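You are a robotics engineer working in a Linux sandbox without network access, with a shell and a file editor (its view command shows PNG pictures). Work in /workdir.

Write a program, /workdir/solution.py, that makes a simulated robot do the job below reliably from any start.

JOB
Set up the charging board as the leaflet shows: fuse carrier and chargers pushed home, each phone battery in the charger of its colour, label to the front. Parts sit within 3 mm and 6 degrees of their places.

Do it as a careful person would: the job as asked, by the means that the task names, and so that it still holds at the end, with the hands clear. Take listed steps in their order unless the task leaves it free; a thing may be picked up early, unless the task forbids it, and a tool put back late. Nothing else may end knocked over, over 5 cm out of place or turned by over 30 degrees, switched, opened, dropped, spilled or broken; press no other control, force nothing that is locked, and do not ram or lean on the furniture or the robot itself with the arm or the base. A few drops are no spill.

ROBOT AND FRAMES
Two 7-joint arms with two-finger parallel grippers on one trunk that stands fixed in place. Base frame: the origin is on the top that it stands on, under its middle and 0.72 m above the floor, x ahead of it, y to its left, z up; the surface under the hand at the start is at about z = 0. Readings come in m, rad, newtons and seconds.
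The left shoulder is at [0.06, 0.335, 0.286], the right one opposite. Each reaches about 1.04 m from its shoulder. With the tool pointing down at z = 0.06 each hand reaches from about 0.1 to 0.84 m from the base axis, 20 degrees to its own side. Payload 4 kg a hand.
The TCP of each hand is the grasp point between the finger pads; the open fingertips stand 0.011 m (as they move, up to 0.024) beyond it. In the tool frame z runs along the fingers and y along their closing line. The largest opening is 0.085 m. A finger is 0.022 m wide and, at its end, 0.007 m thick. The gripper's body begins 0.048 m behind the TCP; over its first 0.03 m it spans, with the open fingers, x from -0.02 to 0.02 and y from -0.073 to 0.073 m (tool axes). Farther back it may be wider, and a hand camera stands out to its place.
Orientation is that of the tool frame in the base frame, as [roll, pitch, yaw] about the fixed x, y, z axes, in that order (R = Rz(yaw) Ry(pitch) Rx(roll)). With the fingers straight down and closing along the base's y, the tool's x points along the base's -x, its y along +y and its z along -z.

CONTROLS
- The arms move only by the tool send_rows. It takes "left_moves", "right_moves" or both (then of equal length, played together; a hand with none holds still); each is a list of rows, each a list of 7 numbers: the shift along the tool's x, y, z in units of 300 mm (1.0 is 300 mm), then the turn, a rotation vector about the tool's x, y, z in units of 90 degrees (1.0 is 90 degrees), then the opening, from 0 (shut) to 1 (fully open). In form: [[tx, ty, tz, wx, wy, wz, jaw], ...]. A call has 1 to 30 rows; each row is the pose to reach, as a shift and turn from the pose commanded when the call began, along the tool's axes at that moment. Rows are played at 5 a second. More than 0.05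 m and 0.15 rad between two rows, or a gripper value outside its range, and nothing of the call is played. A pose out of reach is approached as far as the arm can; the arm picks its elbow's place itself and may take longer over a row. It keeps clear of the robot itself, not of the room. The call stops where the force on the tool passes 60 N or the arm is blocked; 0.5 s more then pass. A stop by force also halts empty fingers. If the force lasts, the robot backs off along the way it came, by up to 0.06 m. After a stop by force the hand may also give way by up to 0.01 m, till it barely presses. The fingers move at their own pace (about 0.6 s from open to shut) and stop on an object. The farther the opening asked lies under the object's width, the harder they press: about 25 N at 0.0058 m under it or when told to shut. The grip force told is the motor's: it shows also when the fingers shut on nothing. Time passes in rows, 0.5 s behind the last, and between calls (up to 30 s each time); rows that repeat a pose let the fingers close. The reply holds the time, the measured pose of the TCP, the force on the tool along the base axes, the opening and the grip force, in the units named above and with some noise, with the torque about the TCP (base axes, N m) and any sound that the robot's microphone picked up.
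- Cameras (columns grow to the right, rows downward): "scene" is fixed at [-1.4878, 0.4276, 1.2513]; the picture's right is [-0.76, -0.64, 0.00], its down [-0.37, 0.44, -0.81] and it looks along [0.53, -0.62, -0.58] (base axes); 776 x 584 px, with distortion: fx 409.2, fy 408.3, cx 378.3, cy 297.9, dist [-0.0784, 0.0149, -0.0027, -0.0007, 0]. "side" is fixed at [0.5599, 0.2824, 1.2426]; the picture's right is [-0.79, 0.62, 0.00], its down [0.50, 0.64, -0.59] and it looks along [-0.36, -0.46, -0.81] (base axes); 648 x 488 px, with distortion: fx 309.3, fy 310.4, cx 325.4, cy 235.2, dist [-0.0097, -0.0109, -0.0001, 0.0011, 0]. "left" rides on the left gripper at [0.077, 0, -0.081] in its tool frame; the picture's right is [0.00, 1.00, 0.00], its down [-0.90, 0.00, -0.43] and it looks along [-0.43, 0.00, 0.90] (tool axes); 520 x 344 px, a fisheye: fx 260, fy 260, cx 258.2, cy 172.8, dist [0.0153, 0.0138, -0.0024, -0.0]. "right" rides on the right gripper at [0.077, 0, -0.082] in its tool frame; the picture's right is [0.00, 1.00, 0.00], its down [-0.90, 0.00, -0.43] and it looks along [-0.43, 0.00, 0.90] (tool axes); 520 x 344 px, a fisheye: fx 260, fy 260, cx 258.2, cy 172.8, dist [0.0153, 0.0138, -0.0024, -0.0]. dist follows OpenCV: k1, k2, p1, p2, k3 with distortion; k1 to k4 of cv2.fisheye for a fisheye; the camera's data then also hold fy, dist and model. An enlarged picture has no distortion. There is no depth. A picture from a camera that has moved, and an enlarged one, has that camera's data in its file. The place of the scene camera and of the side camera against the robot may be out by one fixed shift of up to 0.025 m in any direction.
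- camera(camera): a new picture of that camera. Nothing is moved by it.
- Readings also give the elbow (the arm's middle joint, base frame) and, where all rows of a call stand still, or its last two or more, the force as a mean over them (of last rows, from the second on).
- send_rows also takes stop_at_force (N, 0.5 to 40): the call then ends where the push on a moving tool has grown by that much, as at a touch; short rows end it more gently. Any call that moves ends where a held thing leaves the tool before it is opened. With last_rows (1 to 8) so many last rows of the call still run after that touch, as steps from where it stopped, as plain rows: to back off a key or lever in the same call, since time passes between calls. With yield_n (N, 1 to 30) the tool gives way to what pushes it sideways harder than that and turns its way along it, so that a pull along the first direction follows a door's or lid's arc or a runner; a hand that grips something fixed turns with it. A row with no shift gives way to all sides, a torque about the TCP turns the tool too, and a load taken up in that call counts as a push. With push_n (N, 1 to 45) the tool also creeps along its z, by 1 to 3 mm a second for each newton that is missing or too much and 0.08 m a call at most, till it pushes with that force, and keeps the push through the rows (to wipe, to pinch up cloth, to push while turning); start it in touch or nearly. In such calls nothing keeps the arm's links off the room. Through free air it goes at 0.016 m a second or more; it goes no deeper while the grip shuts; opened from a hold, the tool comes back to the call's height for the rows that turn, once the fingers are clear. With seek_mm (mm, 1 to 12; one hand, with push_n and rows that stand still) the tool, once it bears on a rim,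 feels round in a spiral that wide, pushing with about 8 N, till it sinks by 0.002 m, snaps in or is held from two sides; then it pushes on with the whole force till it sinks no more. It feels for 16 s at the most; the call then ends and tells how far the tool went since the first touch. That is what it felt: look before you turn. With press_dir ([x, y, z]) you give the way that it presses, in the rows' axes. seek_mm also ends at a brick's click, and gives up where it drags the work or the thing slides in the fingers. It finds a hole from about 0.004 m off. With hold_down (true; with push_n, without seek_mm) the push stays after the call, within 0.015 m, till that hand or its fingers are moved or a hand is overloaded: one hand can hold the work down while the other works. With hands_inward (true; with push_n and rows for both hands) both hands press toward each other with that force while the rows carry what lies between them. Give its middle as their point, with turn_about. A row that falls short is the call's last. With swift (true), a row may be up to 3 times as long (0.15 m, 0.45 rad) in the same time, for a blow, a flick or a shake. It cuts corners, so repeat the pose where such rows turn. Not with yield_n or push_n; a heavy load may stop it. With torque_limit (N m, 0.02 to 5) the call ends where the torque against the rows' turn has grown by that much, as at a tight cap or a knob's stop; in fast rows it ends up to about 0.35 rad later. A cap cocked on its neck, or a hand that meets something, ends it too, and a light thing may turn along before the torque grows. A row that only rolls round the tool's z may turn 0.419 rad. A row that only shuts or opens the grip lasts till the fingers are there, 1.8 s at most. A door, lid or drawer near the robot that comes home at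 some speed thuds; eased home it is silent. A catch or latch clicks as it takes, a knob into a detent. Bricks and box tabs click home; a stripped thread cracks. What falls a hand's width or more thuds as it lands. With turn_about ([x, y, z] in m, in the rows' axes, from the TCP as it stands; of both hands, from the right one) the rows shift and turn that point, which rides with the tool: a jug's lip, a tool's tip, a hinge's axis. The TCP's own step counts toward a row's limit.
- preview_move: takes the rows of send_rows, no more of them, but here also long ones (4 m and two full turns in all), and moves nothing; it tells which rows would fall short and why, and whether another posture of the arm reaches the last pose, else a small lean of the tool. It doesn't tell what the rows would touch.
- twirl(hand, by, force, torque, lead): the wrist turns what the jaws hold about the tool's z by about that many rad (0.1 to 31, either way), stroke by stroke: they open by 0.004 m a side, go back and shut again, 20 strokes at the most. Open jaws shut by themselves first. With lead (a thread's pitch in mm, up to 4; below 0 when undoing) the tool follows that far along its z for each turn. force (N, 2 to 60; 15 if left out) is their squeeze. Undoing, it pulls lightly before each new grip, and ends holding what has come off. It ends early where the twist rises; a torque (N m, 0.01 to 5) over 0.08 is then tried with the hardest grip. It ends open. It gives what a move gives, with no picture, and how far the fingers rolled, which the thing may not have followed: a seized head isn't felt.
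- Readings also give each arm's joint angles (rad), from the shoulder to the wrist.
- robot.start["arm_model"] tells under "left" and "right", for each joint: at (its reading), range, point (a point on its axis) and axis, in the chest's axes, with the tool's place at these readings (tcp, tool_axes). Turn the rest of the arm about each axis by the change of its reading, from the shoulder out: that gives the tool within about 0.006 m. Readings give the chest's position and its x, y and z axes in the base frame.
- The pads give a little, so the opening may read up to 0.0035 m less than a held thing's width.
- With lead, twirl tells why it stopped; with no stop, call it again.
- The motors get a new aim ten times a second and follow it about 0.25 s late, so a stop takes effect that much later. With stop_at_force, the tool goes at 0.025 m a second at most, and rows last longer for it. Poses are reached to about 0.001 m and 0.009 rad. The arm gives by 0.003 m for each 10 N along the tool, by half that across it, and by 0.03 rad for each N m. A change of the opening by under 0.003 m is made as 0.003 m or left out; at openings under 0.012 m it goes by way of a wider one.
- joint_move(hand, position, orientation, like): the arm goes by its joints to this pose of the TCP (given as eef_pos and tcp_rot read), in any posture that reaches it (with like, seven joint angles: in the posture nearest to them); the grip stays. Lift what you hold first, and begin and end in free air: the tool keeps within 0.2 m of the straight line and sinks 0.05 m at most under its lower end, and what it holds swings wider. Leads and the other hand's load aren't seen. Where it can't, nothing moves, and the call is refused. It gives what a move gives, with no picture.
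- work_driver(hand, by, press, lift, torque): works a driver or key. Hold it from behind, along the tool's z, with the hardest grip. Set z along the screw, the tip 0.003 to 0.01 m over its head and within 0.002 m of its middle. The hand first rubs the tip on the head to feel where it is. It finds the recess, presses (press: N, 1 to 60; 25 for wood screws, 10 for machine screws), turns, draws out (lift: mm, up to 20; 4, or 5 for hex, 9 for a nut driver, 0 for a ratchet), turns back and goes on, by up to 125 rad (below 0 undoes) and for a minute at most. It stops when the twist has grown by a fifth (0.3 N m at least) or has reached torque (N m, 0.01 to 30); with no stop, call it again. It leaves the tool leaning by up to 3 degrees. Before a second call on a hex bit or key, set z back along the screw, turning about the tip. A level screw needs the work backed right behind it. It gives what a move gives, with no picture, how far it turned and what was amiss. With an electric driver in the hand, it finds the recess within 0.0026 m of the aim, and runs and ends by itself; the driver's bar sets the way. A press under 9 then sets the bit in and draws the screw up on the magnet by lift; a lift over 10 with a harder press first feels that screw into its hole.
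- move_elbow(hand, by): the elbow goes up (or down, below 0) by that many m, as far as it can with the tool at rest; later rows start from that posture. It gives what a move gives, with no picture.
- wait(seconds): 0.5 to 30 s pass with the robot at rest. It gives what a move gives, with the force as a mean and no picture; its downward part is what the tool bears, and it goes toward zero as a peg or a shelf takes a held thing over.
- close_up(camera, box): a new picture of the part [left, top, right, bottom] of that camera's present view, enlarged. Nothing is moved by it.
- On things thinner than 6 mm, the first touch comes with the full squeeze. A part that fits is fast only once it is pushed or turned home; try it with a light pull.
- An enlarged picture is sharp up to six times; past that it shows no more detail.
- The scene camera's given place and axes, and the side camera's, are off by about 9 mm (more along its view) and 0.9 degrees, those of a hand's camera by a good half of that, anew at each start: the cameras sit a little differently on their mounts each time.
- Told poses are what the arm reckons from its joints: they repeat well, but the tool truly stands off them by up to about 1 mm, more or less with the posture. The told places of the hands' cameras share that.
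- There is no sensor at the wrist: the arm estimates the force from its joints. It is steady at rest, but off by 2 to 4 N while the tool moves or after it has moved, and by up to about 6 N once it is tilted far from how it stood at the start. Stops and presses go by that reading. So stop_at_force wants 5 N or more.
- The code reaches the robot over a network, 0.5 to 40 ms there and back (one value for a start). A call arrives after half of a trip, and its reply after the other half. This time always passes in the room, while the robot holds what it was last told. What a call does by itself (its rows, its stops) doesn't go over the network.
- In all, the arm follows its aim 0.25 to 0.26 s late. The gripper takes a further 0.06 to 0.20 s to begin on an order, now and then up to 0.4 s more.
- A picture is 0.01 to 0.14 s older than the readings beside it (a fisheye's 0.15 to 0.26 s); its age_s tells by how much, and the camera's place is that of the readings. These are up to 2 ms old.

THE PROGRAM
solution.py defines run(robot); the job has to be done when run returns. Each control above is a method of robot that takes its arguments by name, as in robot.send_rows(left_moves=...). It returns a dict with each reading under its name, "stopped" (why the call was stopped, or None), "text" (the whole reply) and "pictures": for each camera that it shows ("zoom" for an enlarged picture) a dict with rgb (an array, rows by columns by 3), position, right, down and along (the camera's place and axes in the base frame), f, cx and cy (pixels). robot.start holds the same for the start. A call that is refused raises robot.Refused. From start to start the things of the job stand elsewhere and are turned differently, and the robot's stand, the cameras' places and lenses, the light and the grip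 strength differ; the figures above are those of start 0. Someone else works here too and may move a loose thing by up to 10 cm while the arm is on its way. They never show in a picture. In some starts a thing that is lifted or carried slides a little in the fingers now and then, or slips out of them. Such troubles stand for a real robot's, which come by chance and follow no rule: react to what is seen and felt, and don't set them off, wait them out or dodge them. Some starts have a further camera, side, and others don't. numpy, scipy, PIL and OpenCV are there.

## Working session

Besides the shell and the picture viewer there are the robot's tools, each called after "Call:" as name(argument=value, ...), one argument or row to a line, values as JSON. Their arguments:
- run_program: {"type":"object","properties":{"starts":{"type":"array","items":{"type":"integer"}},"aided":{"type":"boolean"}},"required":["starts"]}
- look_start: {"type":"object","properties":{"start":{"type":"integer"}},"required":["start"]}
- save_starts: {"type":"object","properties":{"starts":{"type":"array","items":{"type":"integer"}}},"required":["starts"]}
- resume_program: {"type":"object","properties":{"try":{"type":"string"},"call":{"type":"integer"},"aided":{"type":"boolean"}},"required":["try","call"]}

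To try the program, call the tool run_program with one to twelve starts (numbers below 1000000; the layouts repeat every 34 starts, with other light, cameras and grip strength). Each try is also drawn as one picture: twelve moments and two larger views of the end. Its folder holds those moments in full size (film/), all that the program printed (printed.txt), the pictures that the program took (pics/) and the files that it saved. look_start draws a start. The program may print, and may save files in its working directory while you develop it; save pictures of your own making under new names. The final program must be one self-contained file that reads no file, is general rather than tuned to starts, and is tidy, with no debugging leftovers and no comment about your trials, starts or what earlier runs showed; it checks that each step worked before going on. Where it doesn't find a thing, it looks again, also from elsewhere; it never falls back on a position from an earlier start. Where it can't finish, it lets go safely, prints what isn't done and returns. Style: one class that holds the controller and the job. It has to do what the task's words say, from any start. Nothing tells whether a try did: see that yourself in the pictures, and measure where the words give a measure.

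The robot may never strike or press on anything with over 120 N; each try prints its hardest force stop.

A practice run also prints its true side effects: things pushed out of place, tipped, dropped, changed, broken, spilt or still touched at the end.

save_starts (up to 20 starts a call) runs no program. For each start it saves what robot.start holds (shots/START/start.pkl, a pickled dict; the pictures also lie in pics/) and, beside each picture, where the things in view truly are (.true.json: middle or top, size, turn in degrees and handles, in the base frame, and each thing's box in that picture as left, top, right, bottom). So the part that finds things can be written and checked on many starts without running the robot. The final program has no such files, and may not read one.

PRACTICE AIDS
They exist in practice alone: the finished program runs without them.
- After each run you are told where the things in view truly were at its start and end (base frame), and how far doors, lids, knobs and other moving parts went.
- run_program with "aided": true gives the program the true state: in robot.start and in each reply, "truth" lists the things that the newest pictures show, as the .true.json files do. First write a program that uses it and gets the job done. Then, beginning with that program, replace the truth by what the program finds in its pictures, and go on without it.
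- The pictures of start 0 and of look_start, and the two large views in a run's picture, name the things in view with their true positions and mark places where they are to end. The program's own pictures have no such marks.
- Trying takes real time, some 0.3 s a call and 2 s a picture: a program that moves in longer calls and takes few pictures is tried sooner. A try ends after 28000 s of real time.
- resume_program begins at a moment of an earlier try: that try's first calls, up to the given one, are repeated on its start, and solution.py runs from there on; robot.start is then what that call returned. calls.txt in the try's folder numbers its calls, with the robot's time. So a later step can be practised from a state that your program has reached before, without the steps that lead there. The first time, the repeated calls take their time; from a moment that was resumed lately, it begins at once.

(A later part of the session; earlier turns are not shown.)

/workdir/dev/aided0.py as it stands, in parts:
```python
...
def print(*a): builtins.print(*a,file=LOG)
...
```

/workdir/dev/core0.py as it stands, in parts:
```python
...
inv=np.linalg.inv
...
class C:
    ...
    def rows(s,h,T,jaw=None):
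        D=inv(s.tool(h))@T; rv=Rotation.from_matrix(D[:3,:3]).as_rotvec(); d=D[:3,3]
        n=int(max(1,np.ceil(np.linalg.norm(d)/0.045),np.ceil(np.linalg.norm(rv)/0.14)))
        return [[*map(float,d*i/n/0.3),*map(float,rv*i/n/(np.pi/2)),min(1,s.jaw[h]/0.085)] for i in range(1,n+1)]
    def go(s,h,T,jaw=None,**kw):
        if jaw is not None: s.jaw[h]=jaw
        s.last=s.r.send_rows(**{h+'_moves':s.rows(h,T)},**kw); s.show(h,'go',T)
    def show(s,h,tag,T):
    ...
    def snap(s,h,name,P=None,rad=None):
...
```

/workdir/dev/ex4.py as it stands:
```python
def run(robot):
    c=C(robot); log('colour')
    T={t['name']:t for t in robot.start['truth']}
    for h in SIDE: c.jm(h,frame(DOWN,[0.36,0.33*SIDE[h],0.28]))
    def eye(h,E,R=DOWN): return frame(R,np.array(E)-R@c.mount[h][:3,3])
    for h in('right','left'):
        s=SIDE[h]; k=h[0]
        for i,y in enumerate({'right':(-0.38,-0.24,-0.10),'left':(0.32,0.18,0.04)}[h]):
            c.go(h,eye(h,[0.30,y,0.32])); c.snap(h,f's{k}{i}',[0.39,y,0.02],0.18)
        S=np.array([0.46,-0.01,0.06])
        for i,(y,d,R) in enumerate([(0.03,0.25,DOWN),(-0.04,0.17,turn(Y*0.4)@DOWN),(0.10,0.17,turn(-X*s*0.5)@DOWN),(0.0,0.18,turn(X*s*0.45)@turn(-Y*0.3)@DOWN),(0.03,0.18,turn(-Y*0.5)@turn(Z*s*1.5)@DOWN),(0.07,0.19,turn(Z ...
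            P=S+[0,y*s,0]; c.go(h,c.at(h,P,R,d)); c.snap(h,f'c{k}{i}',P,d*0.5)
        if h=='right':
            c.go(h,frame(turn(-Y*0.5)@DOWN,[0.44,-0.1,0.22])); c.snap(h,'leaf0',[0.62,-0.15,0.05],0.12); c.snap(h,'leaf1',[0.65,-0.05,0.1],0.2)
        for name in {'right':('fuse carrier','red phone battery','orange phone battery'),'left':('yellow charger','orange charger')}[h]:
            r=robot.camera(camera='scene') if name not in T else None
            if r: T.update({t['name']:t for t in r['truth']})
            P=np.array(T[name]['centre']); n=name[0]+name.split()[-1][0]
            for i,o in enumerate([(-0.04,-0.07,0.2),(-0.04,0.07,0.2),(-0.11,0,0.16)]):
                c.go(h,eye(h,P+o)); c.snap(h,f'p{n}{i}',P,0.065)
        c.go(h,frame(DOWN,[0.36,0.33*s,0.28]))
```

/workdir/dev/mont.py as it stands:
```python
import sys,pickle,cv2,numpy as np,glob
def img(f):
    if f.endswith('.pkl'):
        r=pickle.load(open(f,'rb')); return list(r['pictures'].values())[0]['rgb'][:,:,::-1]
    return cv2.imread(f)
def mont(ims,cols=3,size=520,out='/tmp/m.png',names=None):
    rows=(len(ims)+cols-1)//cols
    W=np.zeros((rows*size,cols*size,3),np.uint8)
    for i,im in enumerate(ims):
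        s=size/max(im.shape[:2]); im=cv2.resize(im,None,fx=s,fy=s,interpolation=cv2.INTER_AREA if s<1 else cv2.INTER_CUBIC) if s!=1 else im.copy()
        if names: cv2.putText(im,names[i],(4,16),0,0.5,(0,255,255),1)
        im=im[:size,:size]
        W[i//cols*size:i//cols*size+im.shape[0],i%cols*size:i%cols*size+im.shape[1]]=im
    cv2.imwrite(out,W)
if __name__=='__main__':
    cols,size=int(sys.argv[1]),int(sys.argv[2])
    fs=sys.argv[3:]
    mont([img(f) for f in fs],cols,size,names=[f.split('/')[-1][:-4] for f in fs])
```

Call:
run_program(
  starts=[1,3,6,7,13,15,19,30],
  aided=true,
)

```text
start 1: the program ran to its end; ended at 83 s after 81 calls; force stops 0; side effects: none; picture: runs/014_start1/film.png
truly, at the start (base frame, m): red phone battery middle [0.322, -0.351, 0.039], turned -90.0 degrees; yellow phone battery middle [0.322, -0.195, 0.039], turned -90.0 degrees; green phone battery middle [0.322, -0.403, 0.039], turned -90.0 degrees; blue phone battery middle [0.322, -0.247, 0.039], turned -90.0 degrees; orange phone battery middle [0.322, -0.299, 0.039], turned -90.0 degrees; fuse carrier middle [0.462, -0.358, 0.02], turned -22.0 degrees; red charger middle [0.322, 0.195, 0.044], turned -90.0 degrees; yellow charger middle [0.322, 0.055, 0.044], turned -90.0 degrees; green charger middle [0.322, 0.335, 0.044], turned -90.0 degrees; blue charger middle [0.322, 0.125, 0.044], turned -90.0 degrees; orange charger middle [0.322, 0.265, 0.044], turned -90.0 degrees; charging strip middle [0.458, -0.03, 0.037], turned -90.0 degrees; grey work mat middle [0.38, -0.03, 0.019], turned -90.0 degrees; glue tube middle [0.63, 0.25, 0.042], turned -90.0 degrees; charging leaflet middle [0.674, -0.041, 0.133], turned -90.0 degrees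; paste jar middle [0.63, 0.34, 0.036], turned -90.0 degrees
truly, at the end (base frame, m): red phone battery middle [0.322, -0.351, 0.039], turned -90.0 degrees; yellow phone battery middle [0.322, -0.195, 0.039], turned -90.0 degrees; green phone battery middle [0.322, -0.403, 0.039], turned -90.0 degrees; blue phone battery middle [0.322, -0.247, 0.039], turned -90.0 degrees; orange phone battery middle [0.322, -0.299, 0.039], turned -90.0 degrees; fuse carrier middle [0.462, -0.358, 0.02], turned -22.0 degrees; red charger middle [0.322, 0.195, 0.044], turned -90.0 degrees; yellow charger middle [0.322, 0.055, 0.044], turned -90.0 degrees; green charger middle [0.322, 0.335, 0.044], turned -90.0 degrees; blue charger middle [0.322, 0.125, 0.044], turned -90.0 degrees; orange charger middle [0.322, 0.265, 0.044], turned -90.0 degrees; blue cloth middle [0.273, 0.469, 0.021], its own corners [[0.346, 0.557, 0.001], [0.238, 0.537, 0.001], [0.216, 0.378, 0.001], [0.391, 0.474, 0.015]], 22% lying open; paste jar middle [0.63, 0.34, 0.036], turned -90.0 degrees; glue tube middle [0.63, 0.25, 0.042], turned -90.0 degrees; charging strip middle [0.458, -0.03, 0.037], turned -90.0 degrees; grey work mat middle [0.38, -0.03, 0.019], turned -90.0 degrees

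start 3: the program ran to its end; ended at 84 s after 81 calls; force stops 0; side effects: none; picture: runs/014_start3/film.png
truly, at the start (base frame, m): red phone battery middle [0.322, -0.351, 0.039], turned -90.0 degrees; yellow phone battery middle [0.322, -0.195, 0.039], turned -90.0 degrees; green phone battery middle [0.322, -0.403, 0.039], turned -90.0 degrees; blue phone battery middle [0.322, -0.247, 0.039], turned -90.0 degrees; orange phone battery middle [0.322, -0.299, 0.039], turned -90.0 degrees; fuse carrier middle [0.467, -0.358, 0.02], turned -22.0 degrees; red charger middle [0.322, 0.195, 0.044], turned -90.0 degrees; yellow charger middle [0.322, 0.055, 0.044], turned -90.0 degrees; green charger middle [0.322, 0.335, 0.044], turned -90.0 degrees; blue charger middle [0.322, 0.125, 0.044], turned -90.0 degrees; orange charger middle [0.322, 0.265, 0.044], turned -90.0 degrees; charging strip middle [0.458, -0.03, 0.037], turned -90.0 degrees; charging leaflet middle [0.672, -0.035, 0.133], turned -89.0 degrees; grey work mat middle [0.38, -0.03, 0.019], turned -90.0 degrees; glue tube middle [0.63, 0.25, 0.042], turned -90.0 degrees; flux bottle middle [0.735, 0.227, 0.047], turned -90.0 degrees
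truly, at the end (base frame, m): red phone battery middle [0.322, -0.351, 0.039], turned -90.0 degrees; yellow phone battery middle [0.322, -0.195, 0.039], turned -90.0 degrees; green phone battery middle [0.322, -0.403, 0.039], turned -90.0 degrees; blue phone battery middle [0.322, -0.247, 0.039], turned -90.0 degrees; orange phone battery middle [0.322, -0.299, 0.039], turned -90.0 degrees; fuse carrier middle [0.467, -0.358, 0.02], turned -22.0 degrees; red charger middle [0.322, 0.195, 0.044], turned -90.0 degrees; yellow charger middle [0.322, 0.055, 0.044], turned -90.0 degrees; green charger middle [0.322, 0.335, 0.044], turned -90.0 degrees; blue charger middle [0.322, 0.125, 0.044], turned -90.0 degrees; orange charger middle [0.322, 0.265, 0.044], turned -90.0 degrees; blue cloth middle [0.273, 0.469, 0.021], its own corners [[0.346, 0.557, 0.001], [0.238, 0.537, 0.001], [0.216, 0.378, 0.001], [0.391, 0.474, 0.015]], 22% lying open; paste jar middle [0.63, 0.34, 0.036], turned -90.0 degrees; glue tube middle [0.63, 0.25, 0.042], turned -90.0 degrees; charging strip middle [0.458, -0.03, 0.037], turned -90.0 degrees; grey work mat middle [0.38, -0.03, 0.019], turned -90.0 degrees

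start 6: the program ran to its end; ended at 78 s after 81 calls; force stops 0; side effects: none; picture: runs/014_start6/film.png
truly, at the start (base frame, m): red phone battery middle [0.322, -0.351, 0.039], turned -90.0 degrees; yellow phone battery middle [0.322, -0.195, 0.039], turned -90.0 degrees; green phone battery middle [0.322, -0.403, 0.039], turned -90.0 degrees; blue phone battery middle [0.322, -0.247, 0.039], turned -90.0 degrees; orange phone battery middle [0.322, -0.299, 0.039], turned -90.0 degrees; fuse carrier middle [0.419, -0.346, 0.02], turned 131.0 degrees; red charger middle [0.322, 0.195, 0.044], turned -90.0 degrees; yellow charger middle [0.312, 0.047, 0.043], turned 22.0 degrees; green charger middle [0.322, 0.335, 0.044], turned -90.0 degrees; blue charger middle [0.322, 0.125, 0.044], turned -90.0 degrees; orange charger middle [0.322, 0.265, 0.044], turned -90.0 degrees; charging strip middle [0.458, -0.03, 0.037], turned -90.0 degrees; grey work mat middle [0.38, -0.03, 0.019], turned -90.0 degrees; charging leaflet middle [0.678, -0.081, 0.133], turned -90.0 degrees; glue tube middle [0.63, 0.25, 0.042], turned -90.0 degrees; paste jar middle [0.63, 0.34, 0.036], turned -90.0 degrees
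truly, at the end (base frame, m): red phone battery middle [0.322, -0.351, 0.039], turned -90.0 degrees; yellow phone battery middle [0.322, -0.195, 0.039], turned -90.0 degrees; green phone battery middle [0.322, -0.403, 0.039], turned -90.0 degrees; blue phone battery middle [0.322, -0.247, 0.039], turned -90.0 degrees; orange phone battery middle [0.322, -0.299, 0.039], turned -90.0 degrees; fuse carrier middle [0.419, -0.346, 0.02], turned 131.0 degrees; red charger middle [0.322, 0.195, 0.044], turned -90.0 degrees; yellow charger middle [0.312, 0.047, 0.043], turned 22.0 degrees; green charger middle [0.322, 0.335, 0.044], turned -90.0 degrees; blue charger middle [0.322, 0.125, 0.044], turned -90.0 degrees; orange charger middle [0.322, 0.265, 0.044], turned -90.0 degrees; blue cloth middle [0.273, 0.469, 0.021], its own corners [[0.346, 0.557, 0.001], [0.238, 0.537, 0.001], [0.216, 0.378, 0.001], [0.391, 0.474, 0.015]], 22% lying open; paste jar middle [0.63, 0.34, 0.036], turned -90.0 degrees; glue tube middle [0.63, 0.25, 0.042], turned -90.0 degrees; charging strip middle [0.458, -0.03, 0.037], turned -90.0 degrees; grey work mat middle [0.38, -0.03, 0.019], turned -90.0 degrees

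start 7: the program ran to its end; ended at 78 s after 81 calls; force stops 0; side effects: none; picture: runs/014_start7/film.png
truly, at the start (base frame, m): red phone battery middle [0.322, -0.351, 0.039], turned -90.0 degrees; yellow phone battery middle [0.322, -0.195, 0.039], turned -90.0 degrees; green phone battery middle [0.322, -0.403, 0.039], turned -90.0 degrees; blue phone battery middle [0.322, -0.247, 0.039], turned -90.0 degrees; orange phone battery middle [0.322, -0.299, 0.039], turned -90.0 degrees; fuse carrier middle [0.44, -0.36, 0.03], turned -90.0 degrees; red charger middle [0.322, 0.195, 0.044], turned -90.0 degrees; yellow charger middle [0.335, 0.044, 0.043], turned 142.0 degrees; green charger middle [0.322, 0.335, 0.044], turned -90.0 degrees; blue charger middle [0.322, 0.125, 0.044], turned -90.0 degrees; orange charger middle [0.322, 0.265, 0.044], turned -90.0 degrees; charging strip middle [0.458, -0.03, 0.037], turned -90.0 degrees; glue tube middle [0.63, 0.25, 0.042], turned -90.0 degrees; grey work mat middle [0.38, -0.03, 0.019], turned -90.0 degrees; charging leaflet middle [0.675, -0.03, 0.133], turned -90.0 degrees; paste jar middle [0.63, 0.34, 0.036], turned -90.0 degrees
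truly, at the end (base frame, m): red phone battery middle [0.322, -0.351, 0.039], turned -90.0 degrees; yellow phone battery middle [0.322, -0.195, 0.039], turned -90.0 degrees; green phone battery middle [0.322, -0.403, 0.039], turned -90.0 degrees; blue phone battery middle [0.322, -0.247, 0.039], turned -90.0 degrees; orange phone battery middle [0.322, -0.299, 0.039], turned -90.0 degrees; fuse carrier middle [0.44, -0.36, 0.03], turned -90.0 degrees; red charger middle [0.322, 0.195, 0.044], turned -90.0 degrees; yellow charger middle [0.335, 0.044, 0.043], turned 142.0 degrees; green charger middle [0.322, 0.335, 0.044], turned -90.0 degrees; blue charger middle [0.322, 0.125, 0.044], turned -90.0 degrees; orange charger middle [0.322, 0.265, 0.044], turned -90.0 degrees; blue cloth middle [0.273, 0.469, 0.021], its own corners [[0.346, 0.557, 0.001], [0.238, 0.537, 0.001], [0.216, 0.378, 0.001], [0.391, 0.474, 0.015]], 22% lying open; paste jar middle [0.63, 0.34, 0.036], turned -90.0 degrees; glue tube middle [0.63, 0.25, 0.042], turned -90.0 degrees; charging strip middle [0.458, -0.03, 0.037], turned -90.0 degrees; grey work mat middle [0.38, -0.03, 0.019], turned -90.0 degrees

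start 13: the program ran to its end; ended at 80 s after 81 calls; force stops 0; side effects: none; picture: runs/014_start13/film.png
truly, at the start (base frame, m): red phone battery middle [0.322, -0.351, 0.039], turned -90.0 degrees; yellow phone battery middle [0.322, -0.195, 0.039], turned -90.0 degrees; green phone battery middle [0.322, -0.403, 0.039], turned -90.0 degrees; blue phone battery middle [0.322, -0.247, 0.039], turned -90.0 degrees; orange phone battery middle [0.322, -0.299, 0.039], turned -90.0 degrees; fuse carrier middle [0.461, -0.368, 0.02], turned 163.0 degrees; red charger middle [0.322, 0.195, 0.044], turned -90.0 degrees; yellow charger middle [0.322, 0.04, 0.044], turned 138.0 degrees; green charger middle [0.322, 0.335, 0.044], turned -90.0 degrees; blue charger middle [0.322, 0.125, 0.044], turned -90.0 degrees; orange charger middle [0.322, 0.265, 0.044], turned -90.0 degrees; charging strip middle [0.458, -0.03, 0.037], turned -90.0 degrees; grey work mat middle [0.38, -0.03, 0.019], turned -90.0 degrees; glue tube middle [0.63, 0.25, 0.042], turned -90.0 degrees; charging leaflet middle [0.675, -0.03, 0.133], turned -90.0 degrees; paste jar middle [0.63, 0.34, 0.036], turned -90.0 degrees
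truly, at the end (base frame, m): red phone battery middle [0.322, -0.351, 0.039], turned -90.0 degrees; yellow phone battery middle [0.322, -0.195, 0.039], turned -90.0 degrees; green phone battery middle [0.322, -0.403, 0.039], turned -90.0 degrees; blue phone battery middle [0.322, -0.247, 0.039], turned -90.0 degrees; orange phone battery middle [0.322, -0.299, 0.039], turned -90.0 degrees; fuse carrier middle [0.461, -0.368, 0.02], turned 163.0 degrees; red charger middle [0.322, 0.195, 0.044], turned -90.0 degrees; yellow charger middle [0.322, 0.04, 0.044], turned 138.0 degrees; green charger middle [0.322, 0.335, 0.044], turned -90.0 degrees; blue charger middle [0.322, 0.125, 0.044], turned -90.0 degrees; orange charger middle [0.322, 0.265, 0.044], turned -90.0 degrees; blue cloth middle [0.273, 0.469, 0.021], its own corners [[0.346, 0.557, 0.001], [0.238, 0.537, 0.001], [0.216, 0.378, 0.001], [0.391, 0.474, 0.015]], 22% lying open; paste jar middle [0.63, 0.34, 0.036], turned -90.0 degrees; glue tube middle [0.63, 0.25, 0.042], turned -90.0 degrees; charging strip middle [0.458, -0.03, 0.037], turned -90.0 degrees; grey work mat middle [0.38, -0.03, 0.019], turned -90.0 degrees

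start 15: the program ran to its end; ended at 80 s after 81 calls; force stops 0; side effects: none; picture: runs/014_start15/film.png
truly, at the start (base frame, m): red phone battery middle [0.322, -0.351, 0.039], turned -90.0 degrees; yellow phone battery middle [0.322, -0.195, 0.039], turned -90.0 degrees; green phone battery middle [0.322, -0.403, 0.039], turned -90.0 degrees; blue phone battery middle [0.322, -0.247, 0.039], turned -90.0 degrees; orange phone battery middle [0.322, -0.299, 0.039], turned -90.0 degrees; fuse carrier middle [0.427, -0.374, 0.02], turned -129.0 degrees; red charger middle [0.322, 0.195, 0.044], turned -90.0 degrees; yellow charger middle [0.31, 0.033, 0.044], turned 145.0 degrees; green charger middle [0.322, 0.335, 0.044], turned -90.0 degrees; blue charger middle [0.322, 0.125, 0.044], turned -90.0 degrees; orange charger middle [0.322, 0.265, 0.044], turned -90.0 degrees; charging strip middle [0.458, -0.03, 0.037], turned -90.0 degrees; grey work mat middle [0.38, -0.03, 0.019], turned -90.0 degrees; glue tube middle [0.63, 0.25, 0.042], turned -90.0 degrees; charging leaflet middle [0.675, -0.03, 0.133], turned -90.0 degrees; paste jar middle [0.63, 0.34, 0.036], turned -90.0 degrees
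truly, at the end (base frame, m): red phone battery middle [0.322, -0.351, 0.039], turned -90.0 degrees; yellow phone battery middle [0.322, -0.195, 0.039], turned -90.0 degrees; green phone battery middle [0.322, -0.403, 0.039], turned -90.0 degrees; blue phone battery middle [0.322, -0.247, 0.039], turned -90.0 degrees; orange phone battery middle [0.322, -0.299, 0.039], turned -90.0 degrees; fuse carrier middle [0.427, -0.374, 0.02], turned -129.0 degrees; red charger middle [0.322, 0.195, 0.044], turned -90.0 degrees; yellow charger middle [0.31, 0.033, 0.044], turned 145.0 degrees; green charger middle [0.322, 0.335, 0.044], turned -90.0 degrees; blue charger middle [0.322, 0.125, 0.044], turned -90.0 degrees; orange charger middle [0.322, 0.265, 0.044], turned -90.0 degrees; blue cloth middle [0.273, 0.469, 0.021], its own corners [[0.346, 0.557, 0.001], [0.238, 0.537, 0.001], [0.216, 0.378, 0.001], [0.391, 0.474, 0.015]], 22% lying open; paste jar middle [0.63, 0.34, 0.036], turned -90.0 degrees; glue tube middle [0.63, 0.25, 0.042], turned -90.0 degrees; charging strip middle [0.458, -0.03, 0.037], turned -90.0 degrees; grey work mat middle [0.38, -0.03, 0.019], turned -90.0 degrees

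start 19: the program ran to its end; ended at 81 s after 81 calls; force stops 0; side effects: none; picture: runs/014_start19/film.png
truly, at the start (base frame, m): red phone battery middle [0.322, -0.351, 0.039], turned -90.0 degrees; yellow phone battery middle [0.322, -0.195, 0.039], turned -90.0 degrees; green phone battery middle [0.322, -0.403, 0.039], turned -90.0 degrees; blue phone battery middle [0.322, -0.247, 0.039], turned -90.0 degrees; orange phone battery middle [0.322, -0.299, 0.039], turned -90.0 degrees; fuse carrier middle [0.44, -0.36, 0.03], turned -90.0 degrees; red charger middle [0.322, 0.195, 0.044], turned -90.0 degrees; yellow charger middle [0.308, 0.031, 0.043], turned -53.0 degrees; green charger middle [0.322, 0.335, 0.044], turned -90.0 degrees; blue charger middle [0.322, 0.125, 0.044], turned -90.0 degrees; orange charger middle [0.322, 0.265, 0.044], turned -90.0 degrees; charging strip middle [0.458, -0.03, 0.037], turned -90.0 degrees; glue tube middle [0.63, 0.25, 0.042], turned -90.0 degrees; grey work mat middle [0.38, -0.03, 0.019], turned -90.0 degrees; charging leaflet middle [0.675, -0.057, 0.133], turned -91.0 degrees; paste jar middle [0.63, 0.34, 0.036], turned -90.0 degrees
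truly, at the end (base frame, m): red phone battery middle [0.322, -0.351, 0.039], turned -90.0 degrees; yellow phone battery middle [0.322, -0.195, 0.039], turned -90.0 degrees; green phone battery middle [0.322, -0.403, 0.039], turned -90.0 degrees; blue phone battery middle [0.322, -0.247, 0.039], turned -90.0 degrees; orange phone battery middle [0.322, -0.299, 0.039], turned -90.0 degrees; fuse carrier middle [0.44, -0.36, 0.03], turned -90.0 degrees; red charger middle [0.322, 0.195, 0.044], turned -90.0 degrees; yellow charger middle [0.308, 0.031, 0.043], turned -53.0 degrees; green charger middle [0.322, 0.335, 0.044], turned -90.0 degrees; blue charger middle [0.322, 0.125, 0.044], turned -90.0 degrees; orange charger middle [0.322, 0.265, 0.044], turned -90.0 degrees; blue cloth middle [0.273, 0.469, 0.021], its own corners [[0.346, 0.557, 0.001], [0.238, 0.537, 0.001], [0.216, 0.378, 0.001], [0.391, 0.474, 0.015]], 22% lying open; paste jar middle [0.63, 0.34, 0.036], turned -90.0 degrees; glue tube middle [0.63, 0.25, 0.042], turned -90.0 degrees; charging strip middle [0.458, -0.03, 0.037], turned -90.0 degrees; grey work mat middle [0.38, -0.03, 0.019], turned -90.0 degrees

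start 30: the program ran to its end; ended at 89 s after 81 calls; force stops 0; side effects: none; picture: runs/014_start30/film.png
truly, at the start (base frame, m): red phone battery middle [0.322, -0.351, 0.039], turned -90.0 degrees; yellow phone battery middle [0.322, -0.195, 0.039], turned -90.0 degrees; green phone battery middle [0.322, -0.403, 0.039], turned -90.0 degrees; blue phone battery middle [0.322, -0.247, 0.039], turned -90.0 degrees; orange phone battery middle [0.322, -0.299, 0.039], turned -90.0 degrees; fuse carrier middle [0.44, -0.36, 0.03], turned -90.0 degrees; red charger middle [0.322, 0.195, 0.044], turned -90.0 degrees; yellow charger middle [0.322, 0.055, 0.044], turned -90.0 degrees; green charger middle [0.322, 0.335, 0.044], turned -90.0 degrees; blue charger middle [0.322, 0.125, 0.044], turned -90.0 degrees; orange charger middle [0.322, 0.265, 0.044], turned -90.0 degrees; charging strip middle [0.458, -0.03, 0.037], turned -90.0 degrees; grey work mat middle [0.38, -0.03, 0.019], turned -90.0 degrees; charging leaflet middle [0.675, -0.03, 0.133], turned -90.0 degrees; glue tube middle [0.63, 0.25, 0.042], turned -90.0 degrees; folded yellow t-shirt middle [0.615, -0.72, 0.041], turned -179.0 degrees
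truly, at the end (base frame, m): red phone battery middle [0.322, -0.351, 0.039], turned -90.0 degrees; yellow phone battery middle [0.322, -0.195, 0.039], turned -90.0 degrees; green phone battery middle [0.322, -0.403, 0.039], turned -90.0 degrees; blue phone battery middle [0.322, -0.247, 0.039], turned -90.0 degrees; orange phone battery middle [0.322, -0.299, 0.039], turned -90.0 degrees; fuse carrier middle [0.44, -0.36, 0.03], turned -90.0 degrees; red charger middle [0.322, 0.195, 0.044], turned -90.0 degrees; yellow charger middle [0.322, 0.055, 0.044], turned -90.0 degrees; green charger middle [0.322, 0.335, 0.044], turned -90.0 degrees; blue charger middle [0.322, 0.125, 0.044], turned -90.0 degrees; orange charger middle [0.322, 0.265, 0.044], turned -90.0 degrees; blue cloth middle [0.273, 0.469, 0.021], its own corners [[0.346, 0.557, 0.001], [0.238, 0.537, 0.001], [0.216, 0.378, 0.001], [0.391, 0.474, 0.015]], 22% lying open; paste jar middle [0.63, 0.34, 0.036], turned -90.0 degrees; glue tube middle [0.63, 0.25, 0.042], turned -90.0 degrees; charging strip middle [0.458, -0.03, 0.037], turned -90.0 degrees; grey work mat middle [0.38, -0.03, 0.019], turned -90.0 degrees
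```

```bash
cd /workdir; grep -v "\[\]$" runs/014_start*/log.txt | grep -v colour | cut -c1-260 | head; python3 dev/mont.py 8 230 $(for n in sr0 sl1 leaf0 pfc0 pfc2 pob1 pyc0; do for s in 1 3 6 7 13 15 19 30; do echo runs/014_start$s/$n.pkl; done; done)
```

```text
(no output)
```

View /tmp/m.png

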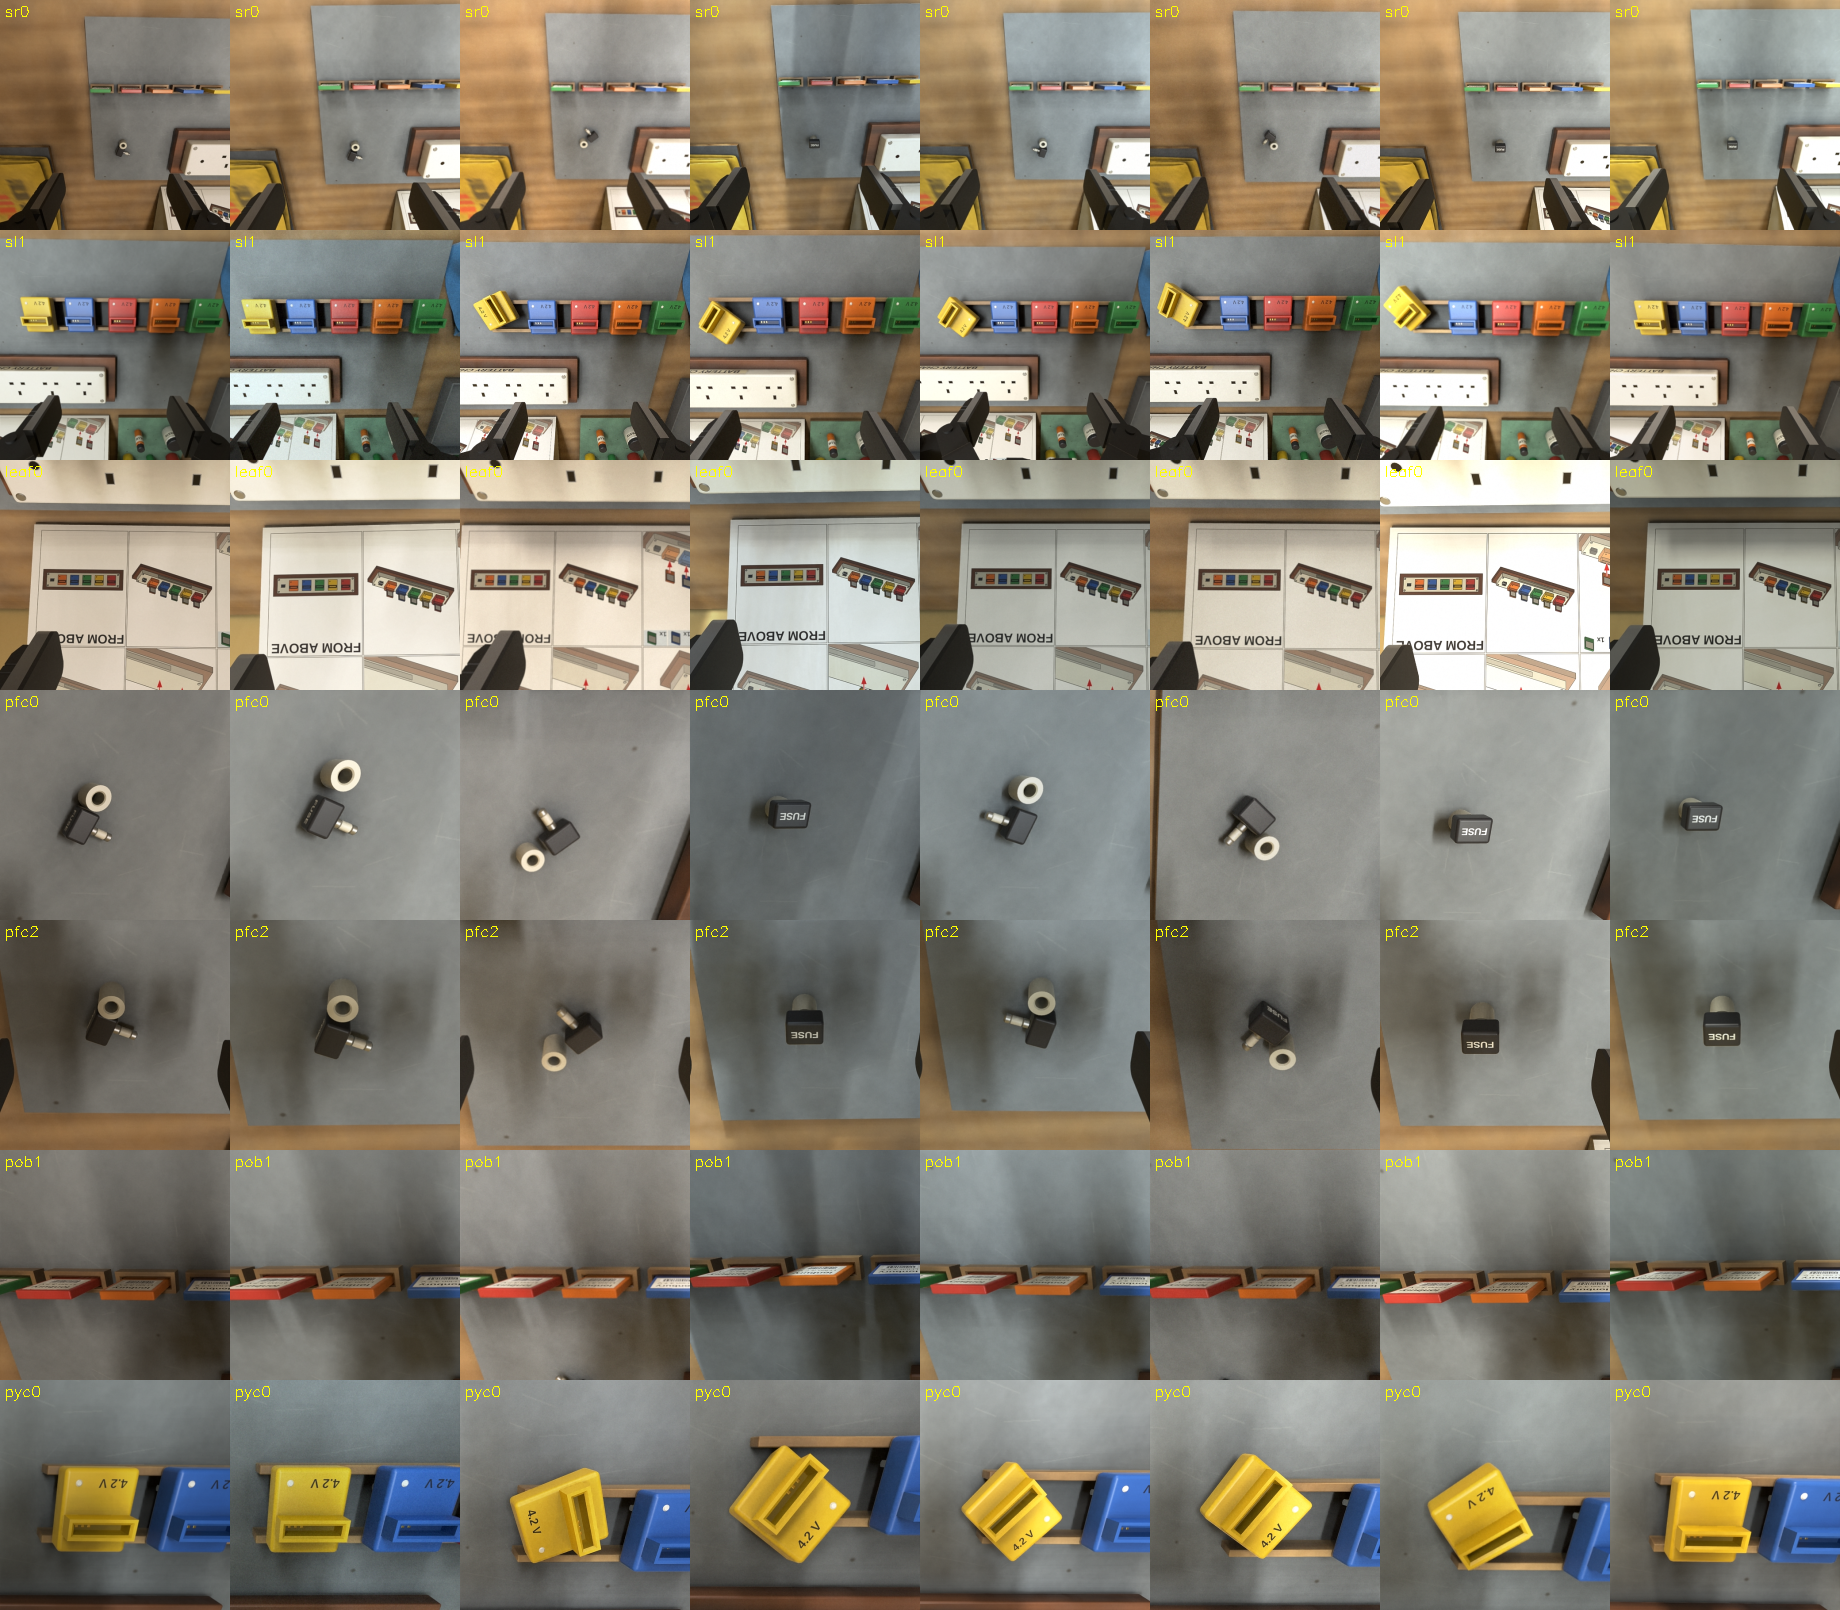

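```bash
cd /workdir; cat > dev/v0.py <<'E'
from types import SimpleNamespace
import cv2
import numpy as np
from numpy.linalg import inv, norm
from scipy.optimize import least_squares
from scipy.spatial import cKDTree
from scipy.spatial.transform import Rotation
MM = 0.001
X, Y, Z = np.eye(3)
def unit(v): return v / np.maximum(norm(v, axis=-1, keepdims=True), 1e-12)
def dot(a, b): return np.sum(a * b, axis=-1)
def turn(v): return Rotation.from_rotvec(v).as_matrix()
def frame(rotation=np.eye(3), place=(0, 0, 0)):
    pose = np.eye(4); pose[:3, :3], pose[:3, 3] = rotation, place
    return pose
def carry(pose, points): return np.asarray(points) @ pose[:3, :3].T + pose[:3, 3]
def nudged(pose, step): return pose @ frame(turn(step[3:]), step[:3])
PITCH=66*MM
HOLES=np.array([[x, y + 66 * k, 0] for k in range(-2, 3) for x, y in ((-11.1, -11.1), (-11.1, 11.1), (11.1, 0))] + [[0.3, -186, 0]]) * MM
SCREWS=np.array([[x, y, 0] for x in (-29.6, 30.4) for y in (-207, 167)]) * MM
def project(view, points):
    local = carry(inv(view.eye), points)
    return local[..., :2] / np.maximum(local[..., 2:], 1e-3) * view.f + view.centre
def rays(view, pixels):
    flat = (np.reshape(pixels, (-1, 2)) - view.centre) / view.f
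    return unit(np.c_[flat, np.ones(len(flat))] @ view.eye[:3, :3].T)
def on_level(view, pixels, height):
    ray = rays(view, pixels)
    return view.eye[:3, 3] + ray * (height - view.eye[2, 3]) / np.minimum(ray[:, 2:], -0.05)
def dark_spots(view):
    """Centres of small dark marks on a bright ground."""
    grey = cv2.GaussianBlur(view.rgb.mean(axis=2), (0, 0), 0.7)
    size = int(14 * MM * view.scale) | 1
    ground = cv2.morphologyEx(grey, cv2.MORPH_CLOSE, np.ones((size, size)))
    depth = 1 - grey / (ground + 1e-3)
    count, labels, stats, _ = cv2.connectedComponentsWithStats((depth > 0.25).astype(np.uint8))
    spots = []
    for index, (left, top, wide, high, area) in enumerate(stats[1:], 1):
        if min(left, top) < 3 or left + wide > grey.shape[1] - 3 or top + high > grey.shape[0] - 3: continue
        if not 8 < area / (view.scale * MM) ** 2 < 160 or area < 0.4 * wide * high or max(wide,high)>4*min(wide,high): continue
        window = np.s_[top - 2:top + high + 2, left - 2:left + wide + 2]
        near = cv2.dilate((labels[window] == index).astype(np.uint8), np.ones((5, 5))) > 0
        weight = (np.clip(depth[window] / np.percentile(depth[window][near], 85), 0.3, 0.8) - 0.3) * near
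        moments = cv2.moments(weight.astype(np.float32))
        spots.append([left - 2 + moments['m10'] / moments['m00'], top - 2 + moments['m01'] / moments['m00']])
    return np.reshape(spots, (-1, 2))
def match_strip(views, height):
    seen = np.concatenate([on_level(v, dark_spots(v), height) for v in views])
    seen = seen[:, 0] + 1j * seen[:, 1]
    marks = np.r_[HOLES, SCREWS] @ [1, 1j, 0]
    if len(seen) < 8: return None
    a, b = np.triu_indices(len(HOLES), 1)
    a,b=a[np.abs(marks[a]-marks[b])>0.1],b[np.abs(marks[a]-marks[b])>0.1]
    twist = (seen[:, None, None] - seen[None, :, None]) / (marks[a] - marks[b])
    first, _, pair = np.nonzero(fits := np.abs(np.abs(twist) - 1) < 0.12)
    if not len(first): return None
    twist = twist[fits]
    origin = seen[first] - twist * marks[a[pair]]
    placed = origin[:, None] + twist[:, None] * marks
    miss = cKDTree(np.c_[seen.real, seen.imag]).query(np.stack([placed.real, placed.imag], -1), distance_upper_bound=4*MM)[0]
    votes = np.sum(1 - np.minimum(miss / (4 * MM), 1) ** 2, axis=1)
    best = np.argmax(votes)
    return frame(turn(Z * np.angle(twist[best])), [origin[best].real, origin[best].imag, height]), votes[best], len(seen)
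def match_holes(view, strip, slack):
    spots = dark_spots(view)
    if len(spots) == 0: return np.zeros((0,3)), np.zeros((0,2))
    offset = carry(inv(strip), on_level(view, spots, strip[2, 3]))[:, None] - HOLES
    spot, hole = np.nonzero(norm(offset, axis=2) < slack)
    if len(spot) == 0: return np.zeros((0,3)), np.zeros((0,2))
    offset = offset[spot, hole]
    agree = norm(offset[:, None] - offset, axis=2) < slack/3
    keep = agree[np.argmax(agree.sum(axis=1))]
    return HOLES[hole[keep]], spots[spot[keep]]
def calibrate(views, told, strip):
    step=np.zeros(10)
    def unpack(step): return nudged(told, step[:6]), nudged(strip, np.r_[step[6:9], 0, 0, step[9]])
    pairs=[]
    def misses(step):
        mount, board = unpack(step); out=[step[:6]/np.repeat([0.005,0.012],3)*0.3]
        for view,(holes,spots) in zip(views,pairs):
            view.eye=view.tool@mount
            out.append(((project(view,carry(board,holes))-spots)/view.scale/MM).ravel()/0.5)
        return np.concatenate(out)
    for view in views:
        mount,board=unpack(step); view.eye=view.tool@mount
        pairs.append(match_holes(view,board,15*MM))
        fit=least_squares(misses,step,loss='soft_l1',x_scale=MM); step=fit.x
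    r=misses(step)[6:]*0.5
    return unpack(step),step,[len(p[0]) for p in pairs],r
E
cat > dev/data.py <<'E'
import pickle,numpy as np
from types import SimpleNamespace
from v0 import frame
np.set_printoptions(precision=2,suppress=True,linewidth=170)
def load(f,mount=None,dist=None):
    d=pickle.load(open(f,'rb')); p=d['pictures']['p']
    eye=frame(np.array([p['right'],p['down'],p['along']]).T,p['position'])
    tool=eye@np.linalg.inv(d['mount'])
    v=SimpleNamespace(rgb=p['rgb'].astype(np.float32)/255,f=p['f'],centre=np.array([p['cx'],p['cy']]),tool=tool,rtool=d['tool'],eye=eye if mount is None else tool@mount,told=d['mount'],truth={t['name']:t for t in d['truth'] or []},width=d['width'],hand=d['hand'],maps={})
    ray=v.eye[:3,:3]@np.r_[(260-v.centre)/v.f,1]
    v.scale=v.f/((0.06-v.eye[2,3])/ray[2])
    return v
S=[1,3,6,7,13,15,19,30]
E
cat > dev/t_cal.py <<'E'
import time
from v0 import *
from data import *
out={}
for s in S:
  for k in 'rl':
    vs=[load(f'runs/014_start{s}/c{k}{i}.pkl') for i in range(8)]
    t=time.time()
    strip,votes,n=match_strip([load(f'runs/014_start{s}/s{k}2.pkl')],0.06)
    (m,b),step,ns,r=calibrate(vs,vs[0].told,strip)
    out[s,k]=m,b
    print(s,k,'%.1f/%d'%(votes,n),strip[:3,3]*1000,step[:6]*1000,'strip',b[:3,3]*1000,'%.2f'%np.degrees(np.arctan2(b[1,0],b[0,0])),ns,'rms %.2f'%r.std(),'%.1fs'%(time.time()-t))
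print(np.array([np.linalg.norm((np.linalg.inv(v.rtool)@v.tool)[:3,3]) for v in vs])*1000,np.array([np.linalg.norm(Rotation.from_matrix((np.linalg.inv(v.rtool)@v.tool)[:3,:3]).as_rotvec()) for v in vs])*1000)
pickle.dump(out,open('dev/cal.pkl','wb'))
E
python3 dev/t_cal.py
```

```text
1 r 16.0/53 [464.28 -11.39  60.  ] [-0.84 -1.72 -8.34  0.36  6.17 -5.86] strip [460.1  -10.41  63.15] -0.17 [12, 8, 12, 10, 12, 9, 12, 9] rms 0.51 0.3s
1 l 15.0/56 [454.71 -11.51  60.  ] [-3.47  7.17 -4.38 11.99 19.95 -7.  ] strip [460.19 -11.58  62.75] 0.23 [12, 8, 9, 10, 9, 8, 11, 7] rms 0.52 0.2s
3 r 14.9/53 [467.55   1.75  60.  ] [ -0.36  47.3   31.9   26.83 -26.14  -3.14] strip [509.74 -13.65  63.38] 0.99 [4, 3, 8, 2, 0, 0, 0, 5] rms 3.50 0.2s
3 l 15.9/57 [460.7  -25.86  60.  ] [ 7.   -0.91 -2.8  -9.95 11.27  2.58] strip [461.49 -10.41  62.16] 0.01 [12, 9, 9, 10, 10, 9, 12, 6] rms 0.61 0.2s
6 r 16.0/40 [462.01 -10.19  60.  ] [  1.59   1.1   -7.39  11.27 -14.1   -9.98] strip [459.74  -9.17  61.78] 0.00 [12, 8, 10, 12, 11, 10, 12, 9] rms 0.80 0.2s
6 l 16.0/55 [460.8   -7.14  60.  ] [-4.55  2.87 -6.2  15.43 12.85 -6.21] strip [460.17  -9.66  61.27] 0.27 [12, 8, 11, 11, 10, 8, 12, 8] rms 0.64 0.2s
7 r 16.9/58 [452.75  -8.24  60.  ] [ 1.11  5.08  2.8   0.81 -0.75 15.93] strip [458.96  -9.91  62.35] -0.02 [12, 8, 9, 11, 10, 8, 12, 8] rms 0.42 0.2s
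7 l 17.0/54 [466.81 -14.96  60.  ] [ 2.25 -1.33 11.04 14.    2.98  4.66] strip [459.61  -9.96  60.43] -0.30 [9, 7, 9, 11, 9, 8, 12, 6] rms 0.94 0.2s
13 r 16.9/57 [460.42 -10.56  60.  ] [  8.19   5.06  -4.24  18.75 -28.05   0.27] strip [460.86  -9.91  60.51] -0.37 [12, 9, 10, 10, 11, 9, 12, 9] rms 0.63 0.2s
13 l 16.0/56 [452.91  -5.24  60.  ] [ -1.36   7.27 -18.    10.04  -1.09   0.74] strip [459.86  -9.9   59.6 ] -0.46 [7, 10, 11, 3, 6, 9, 12, 8] rms 2.09 0.2s
15 r 17.0/57 [465.73  -9.63  60.  ] [ 4.14 -2.37  3.1   2.56 -9.73  1.28] strip [460.22  -9.47  62.22] -0.38 [12, 8, 9, 11, 10, 9, 12, 8] rms 0.53 0.2s
15 l 16.9/55 [454.21  -6.51  60.  ] [-5.36  3.06 -2.97 -4.94  0.69  4.69] strip [459.47 -10.17  61.63] -0.27 [12, 7, 11, 10, 9, 9, 11, 8] rms 0.47 0.2s
19 r 17.0/48 [465.94 -13.23  60.  ] [  9.66  -2.64   1.03   9.03 -21.05  12.55] strip [459.98 -10.11  62.32] -0.57 [12, 8, 10, 11, 10, 10, 11, 9] rms 0.93 0.2s
19 l 16.9/54 [464.43  -8.03  60.  ] [-4.13  0.66 -2.43 18.16  6.45 -3.1 ] strip [459.84 -11.16  62.57] -0.06 [12, 7, 9, 11, 10, 8, 12, 8] rms 0.55 0.2s
30 r 17.0/59 [457.13  -9.53  60.  ] [  9.6    9.    -0.27  31.94 -35.78  10.16] strip [460.48  -9.45  62.71] -0.68 [12, 8, 9, 11, 10, 8, 12, 9] rms 1.26 0.2s
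30 l 17.0/63 [464.51 -11.05  60.  ] [-3.1   0.01 -5.39 18.04  6.   -9.68] strip [459.98 -11.78  61.96] 0.07 [12, 8, 9, 8, 10, 8, 12, 8] rms 0.84 0.2s
[0.51 0.73 0.46 0.44 0.69 0.94 0.62 0.33] [1.   1.23 2.13 0.77 2.36 2.11 2.55 0.82]
```

```bash
cd /workdir; cat > dev/t_cal2.py <<'E'
from v0 import *
from data import *
cal=pickle.load(open('dev/cal.pkl','rb'))
for s,k in((30,'r'),(19,'r'),(7,'r')):
    m,b=cal[s,k]
    for i in range(8):
        v=load(f'runs/014_start{s}/c{k}{i}.pkl',m); H,U=match_holes(v,b,0.008)
        e=(on_level(v,U,b[2,3])-carry(b,H))[:,:2]*1000
        f=least_squares(lambda x:(project(v,carry(nudged(b,x),H))-U).ravel()/v.scale*1000,np.zeros(6),x_scale=1e-3)
        print(s,i,len(H),e.mean(0),e.std(0),'6dof',f.x*1000,'%.3f'%f.fun.std(),'age',pickle.load(open(f'runs/014_start{s}/c{k}{i}.pkl','rb'))['pictures']['p'].get('age_s'))
E
python3 dev/t_cal2.py
```

```text
30 0 12 [0.8  1.13] [0.31 0.55] 6dof [  1.23   1.73  -1.38 -26.88  29.18  -8.58] 0.019 age 0.222
30 1 8 [-0.04  1.61] [0.27 0.94] 6dof [  0.23   2.15   0.23 -28.18  78.83   3.58] 0.432 age 0.235
30 2 9 [ 0.46 -0.86] [1.07 0.96] 6dof [ -0.3   -0.81  -1.23 -27.66  36.79   6.77] 0.015 age 0.212
30 3 9 [-1.06 -1.01] [0.51 0.99] 6dof [ -1.57  -0.27   0.49 -20.43  16.39 -28.79] 0.020 age 0.208
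30 4 7 [ 1.02 -1.92] [1.07 0.65] 6dof [ 0.05 -1.07  4.09 39.72 21.08 -4.23] 0.016 age 0.22
30 5 8 [-0.24  0.04] [0.16 0.64] 6dof [  1.39  -0.89   3.87  38.19 -16.21 -16.29] 0.034 age 0.209
30 6 12 [-0.03  1.32] [0.58 1.04] 6dof [ 0.23  1.02  1.47 24.08 32.74 -6.7 ] 0.348 age 0.222
30 7 8 [-0.95 -1.82] [1.1  0.53] 6dof [ -1.49  -1.33  -2.55 -29.76  38.48   8.41] 0.011 age 0.235
19 0 12 [0.99 0.58] [0.37 0.41] 6dof [  1.49   0.96  -1.41 -17.13   7.32  -3.46] 0.018 age 0.233
19 1 8 [0.12 1.82] [0.45 0.86] 6dof [  0.6    2.29  -1.07 -21.23  35.83   6.1 ] 0.187 age 0.249
19 2 10 [-0.86 -1.32] [0.68 1.07] 6dof [ -0.87  -0.67  -1.2  -16.48  15.65   2.38] 0.014 age 0.224
19 3 11 [-0.07 -1.5 ] [0.15 1.51] 6dof [ -1.09  -0.08   0.92 -11.45   1.   -11.2 ] 0.024 age 0.23
19 4 10 [ 0.46 -0.01] [0.42 0.38] 6dof [ 0.14  0.2   1.34 11.9  14.92 -0.76] 0.022 age 0.228
19 5 10 [-0.59 -0.76] [1.14 0.52] 6dof [  1.66  -1.2    2.83  17.84 -52.86 -21.62] 0.551 age 0.251
19 6 11 [-0.81  1.15] [0.43 0.33] 6dof [-1.    1.52  1.18  8.82 14.27  5.44] 0.101 age 0.24
19 7 9 [ 0.24 -0.37] [0.12 0.37] 6dof [  0.41  -0.1   -0.62 -13.15  11.32  -4.9 ] 0.014 age 0.246
7 0 12 [-0.   -0.11] [0.11 0.05] 6dof [-0.01 -0.16  0.13  1.76  3.73 -0.7 ] 0.016 age 0.173
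7 1 8 [-0.45 -0.31] [0.04 0.66] 6dof [-0.39 -0.37 -0.12  4.13 43.73  0.59] 0.460 age 0.178
7 2 9 [-0.12 -0.07] [0.03 0.22] 6dof [-0.29 -0.33  0.41  2.6   4.48  0.92] 0.015 age 0.167
7 3 11 [-0.12  0.57] [0.19 0.27] 6dof [ 0.1   0.33 -0.18  2.16  4.37 -0.32] 0.025 age 0.161
7 4 10 [0.18 0.12] [0.04 0.09] 6dof [ 0.19  0.02 -0.07  0.35 -0.95  0.64] 0.024 age 0.162
7 5 8 [-0.96  0.19] [0.11 0.08] 6dof [-0.87  0.24 -0.1  -2.78  9.56 -0.36] 0.038 age 0.173
7 6 12 [0.54 0.05] [0.29 0.11] 6dof [ 0.57  0.14  0.02 -1.46  1.66 -0.64] 0.241 age 0.184
7 7 8 [ 0.11 -0.78] [0.09 0.07] 6dof [ 0.15 -0.81  0.24  1.27  6.63 -0.93] 0.014 age 0.162
```

```bash
cd /workdir; python3 - <<'E'
s=open('dev/core0.py').read()
s=s.replace("s.last=s.r.send_rows(**{h+'_moves':s.rows(h,T)},**kw)","rows=s.rows(h,T); s.last=s.r.send_rows(**{h+'_moves':rows+rows[-1:]*3},**kw)")
open('dev/core0.py','w').write(s)
s=open('dev/ex4.py').read()
s=s.replace("eye(h,[0.30,y,0.32])); c.snap(h,f's{k}{i}',[0.39,y,0.02],0.18)","eye(h,[0.23,y,0.30])); c.snap(h,f's{k}{i}',[0.36,y,0.02],0.18)")
s=s.replace("[(-0.04,-0.07,0.2),(-0.04,0.07,0.2),(-0.11,0,0.16)]","[(-0.09,-0.07,0.18),(-0.09,0.07,0.18),(-0.077,0,0.135)]")
open('dev/ex4.py','w').write(s)
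E
cat dev/core0.py dev/ex4.py > solution.py
```

```text
(no output)
```

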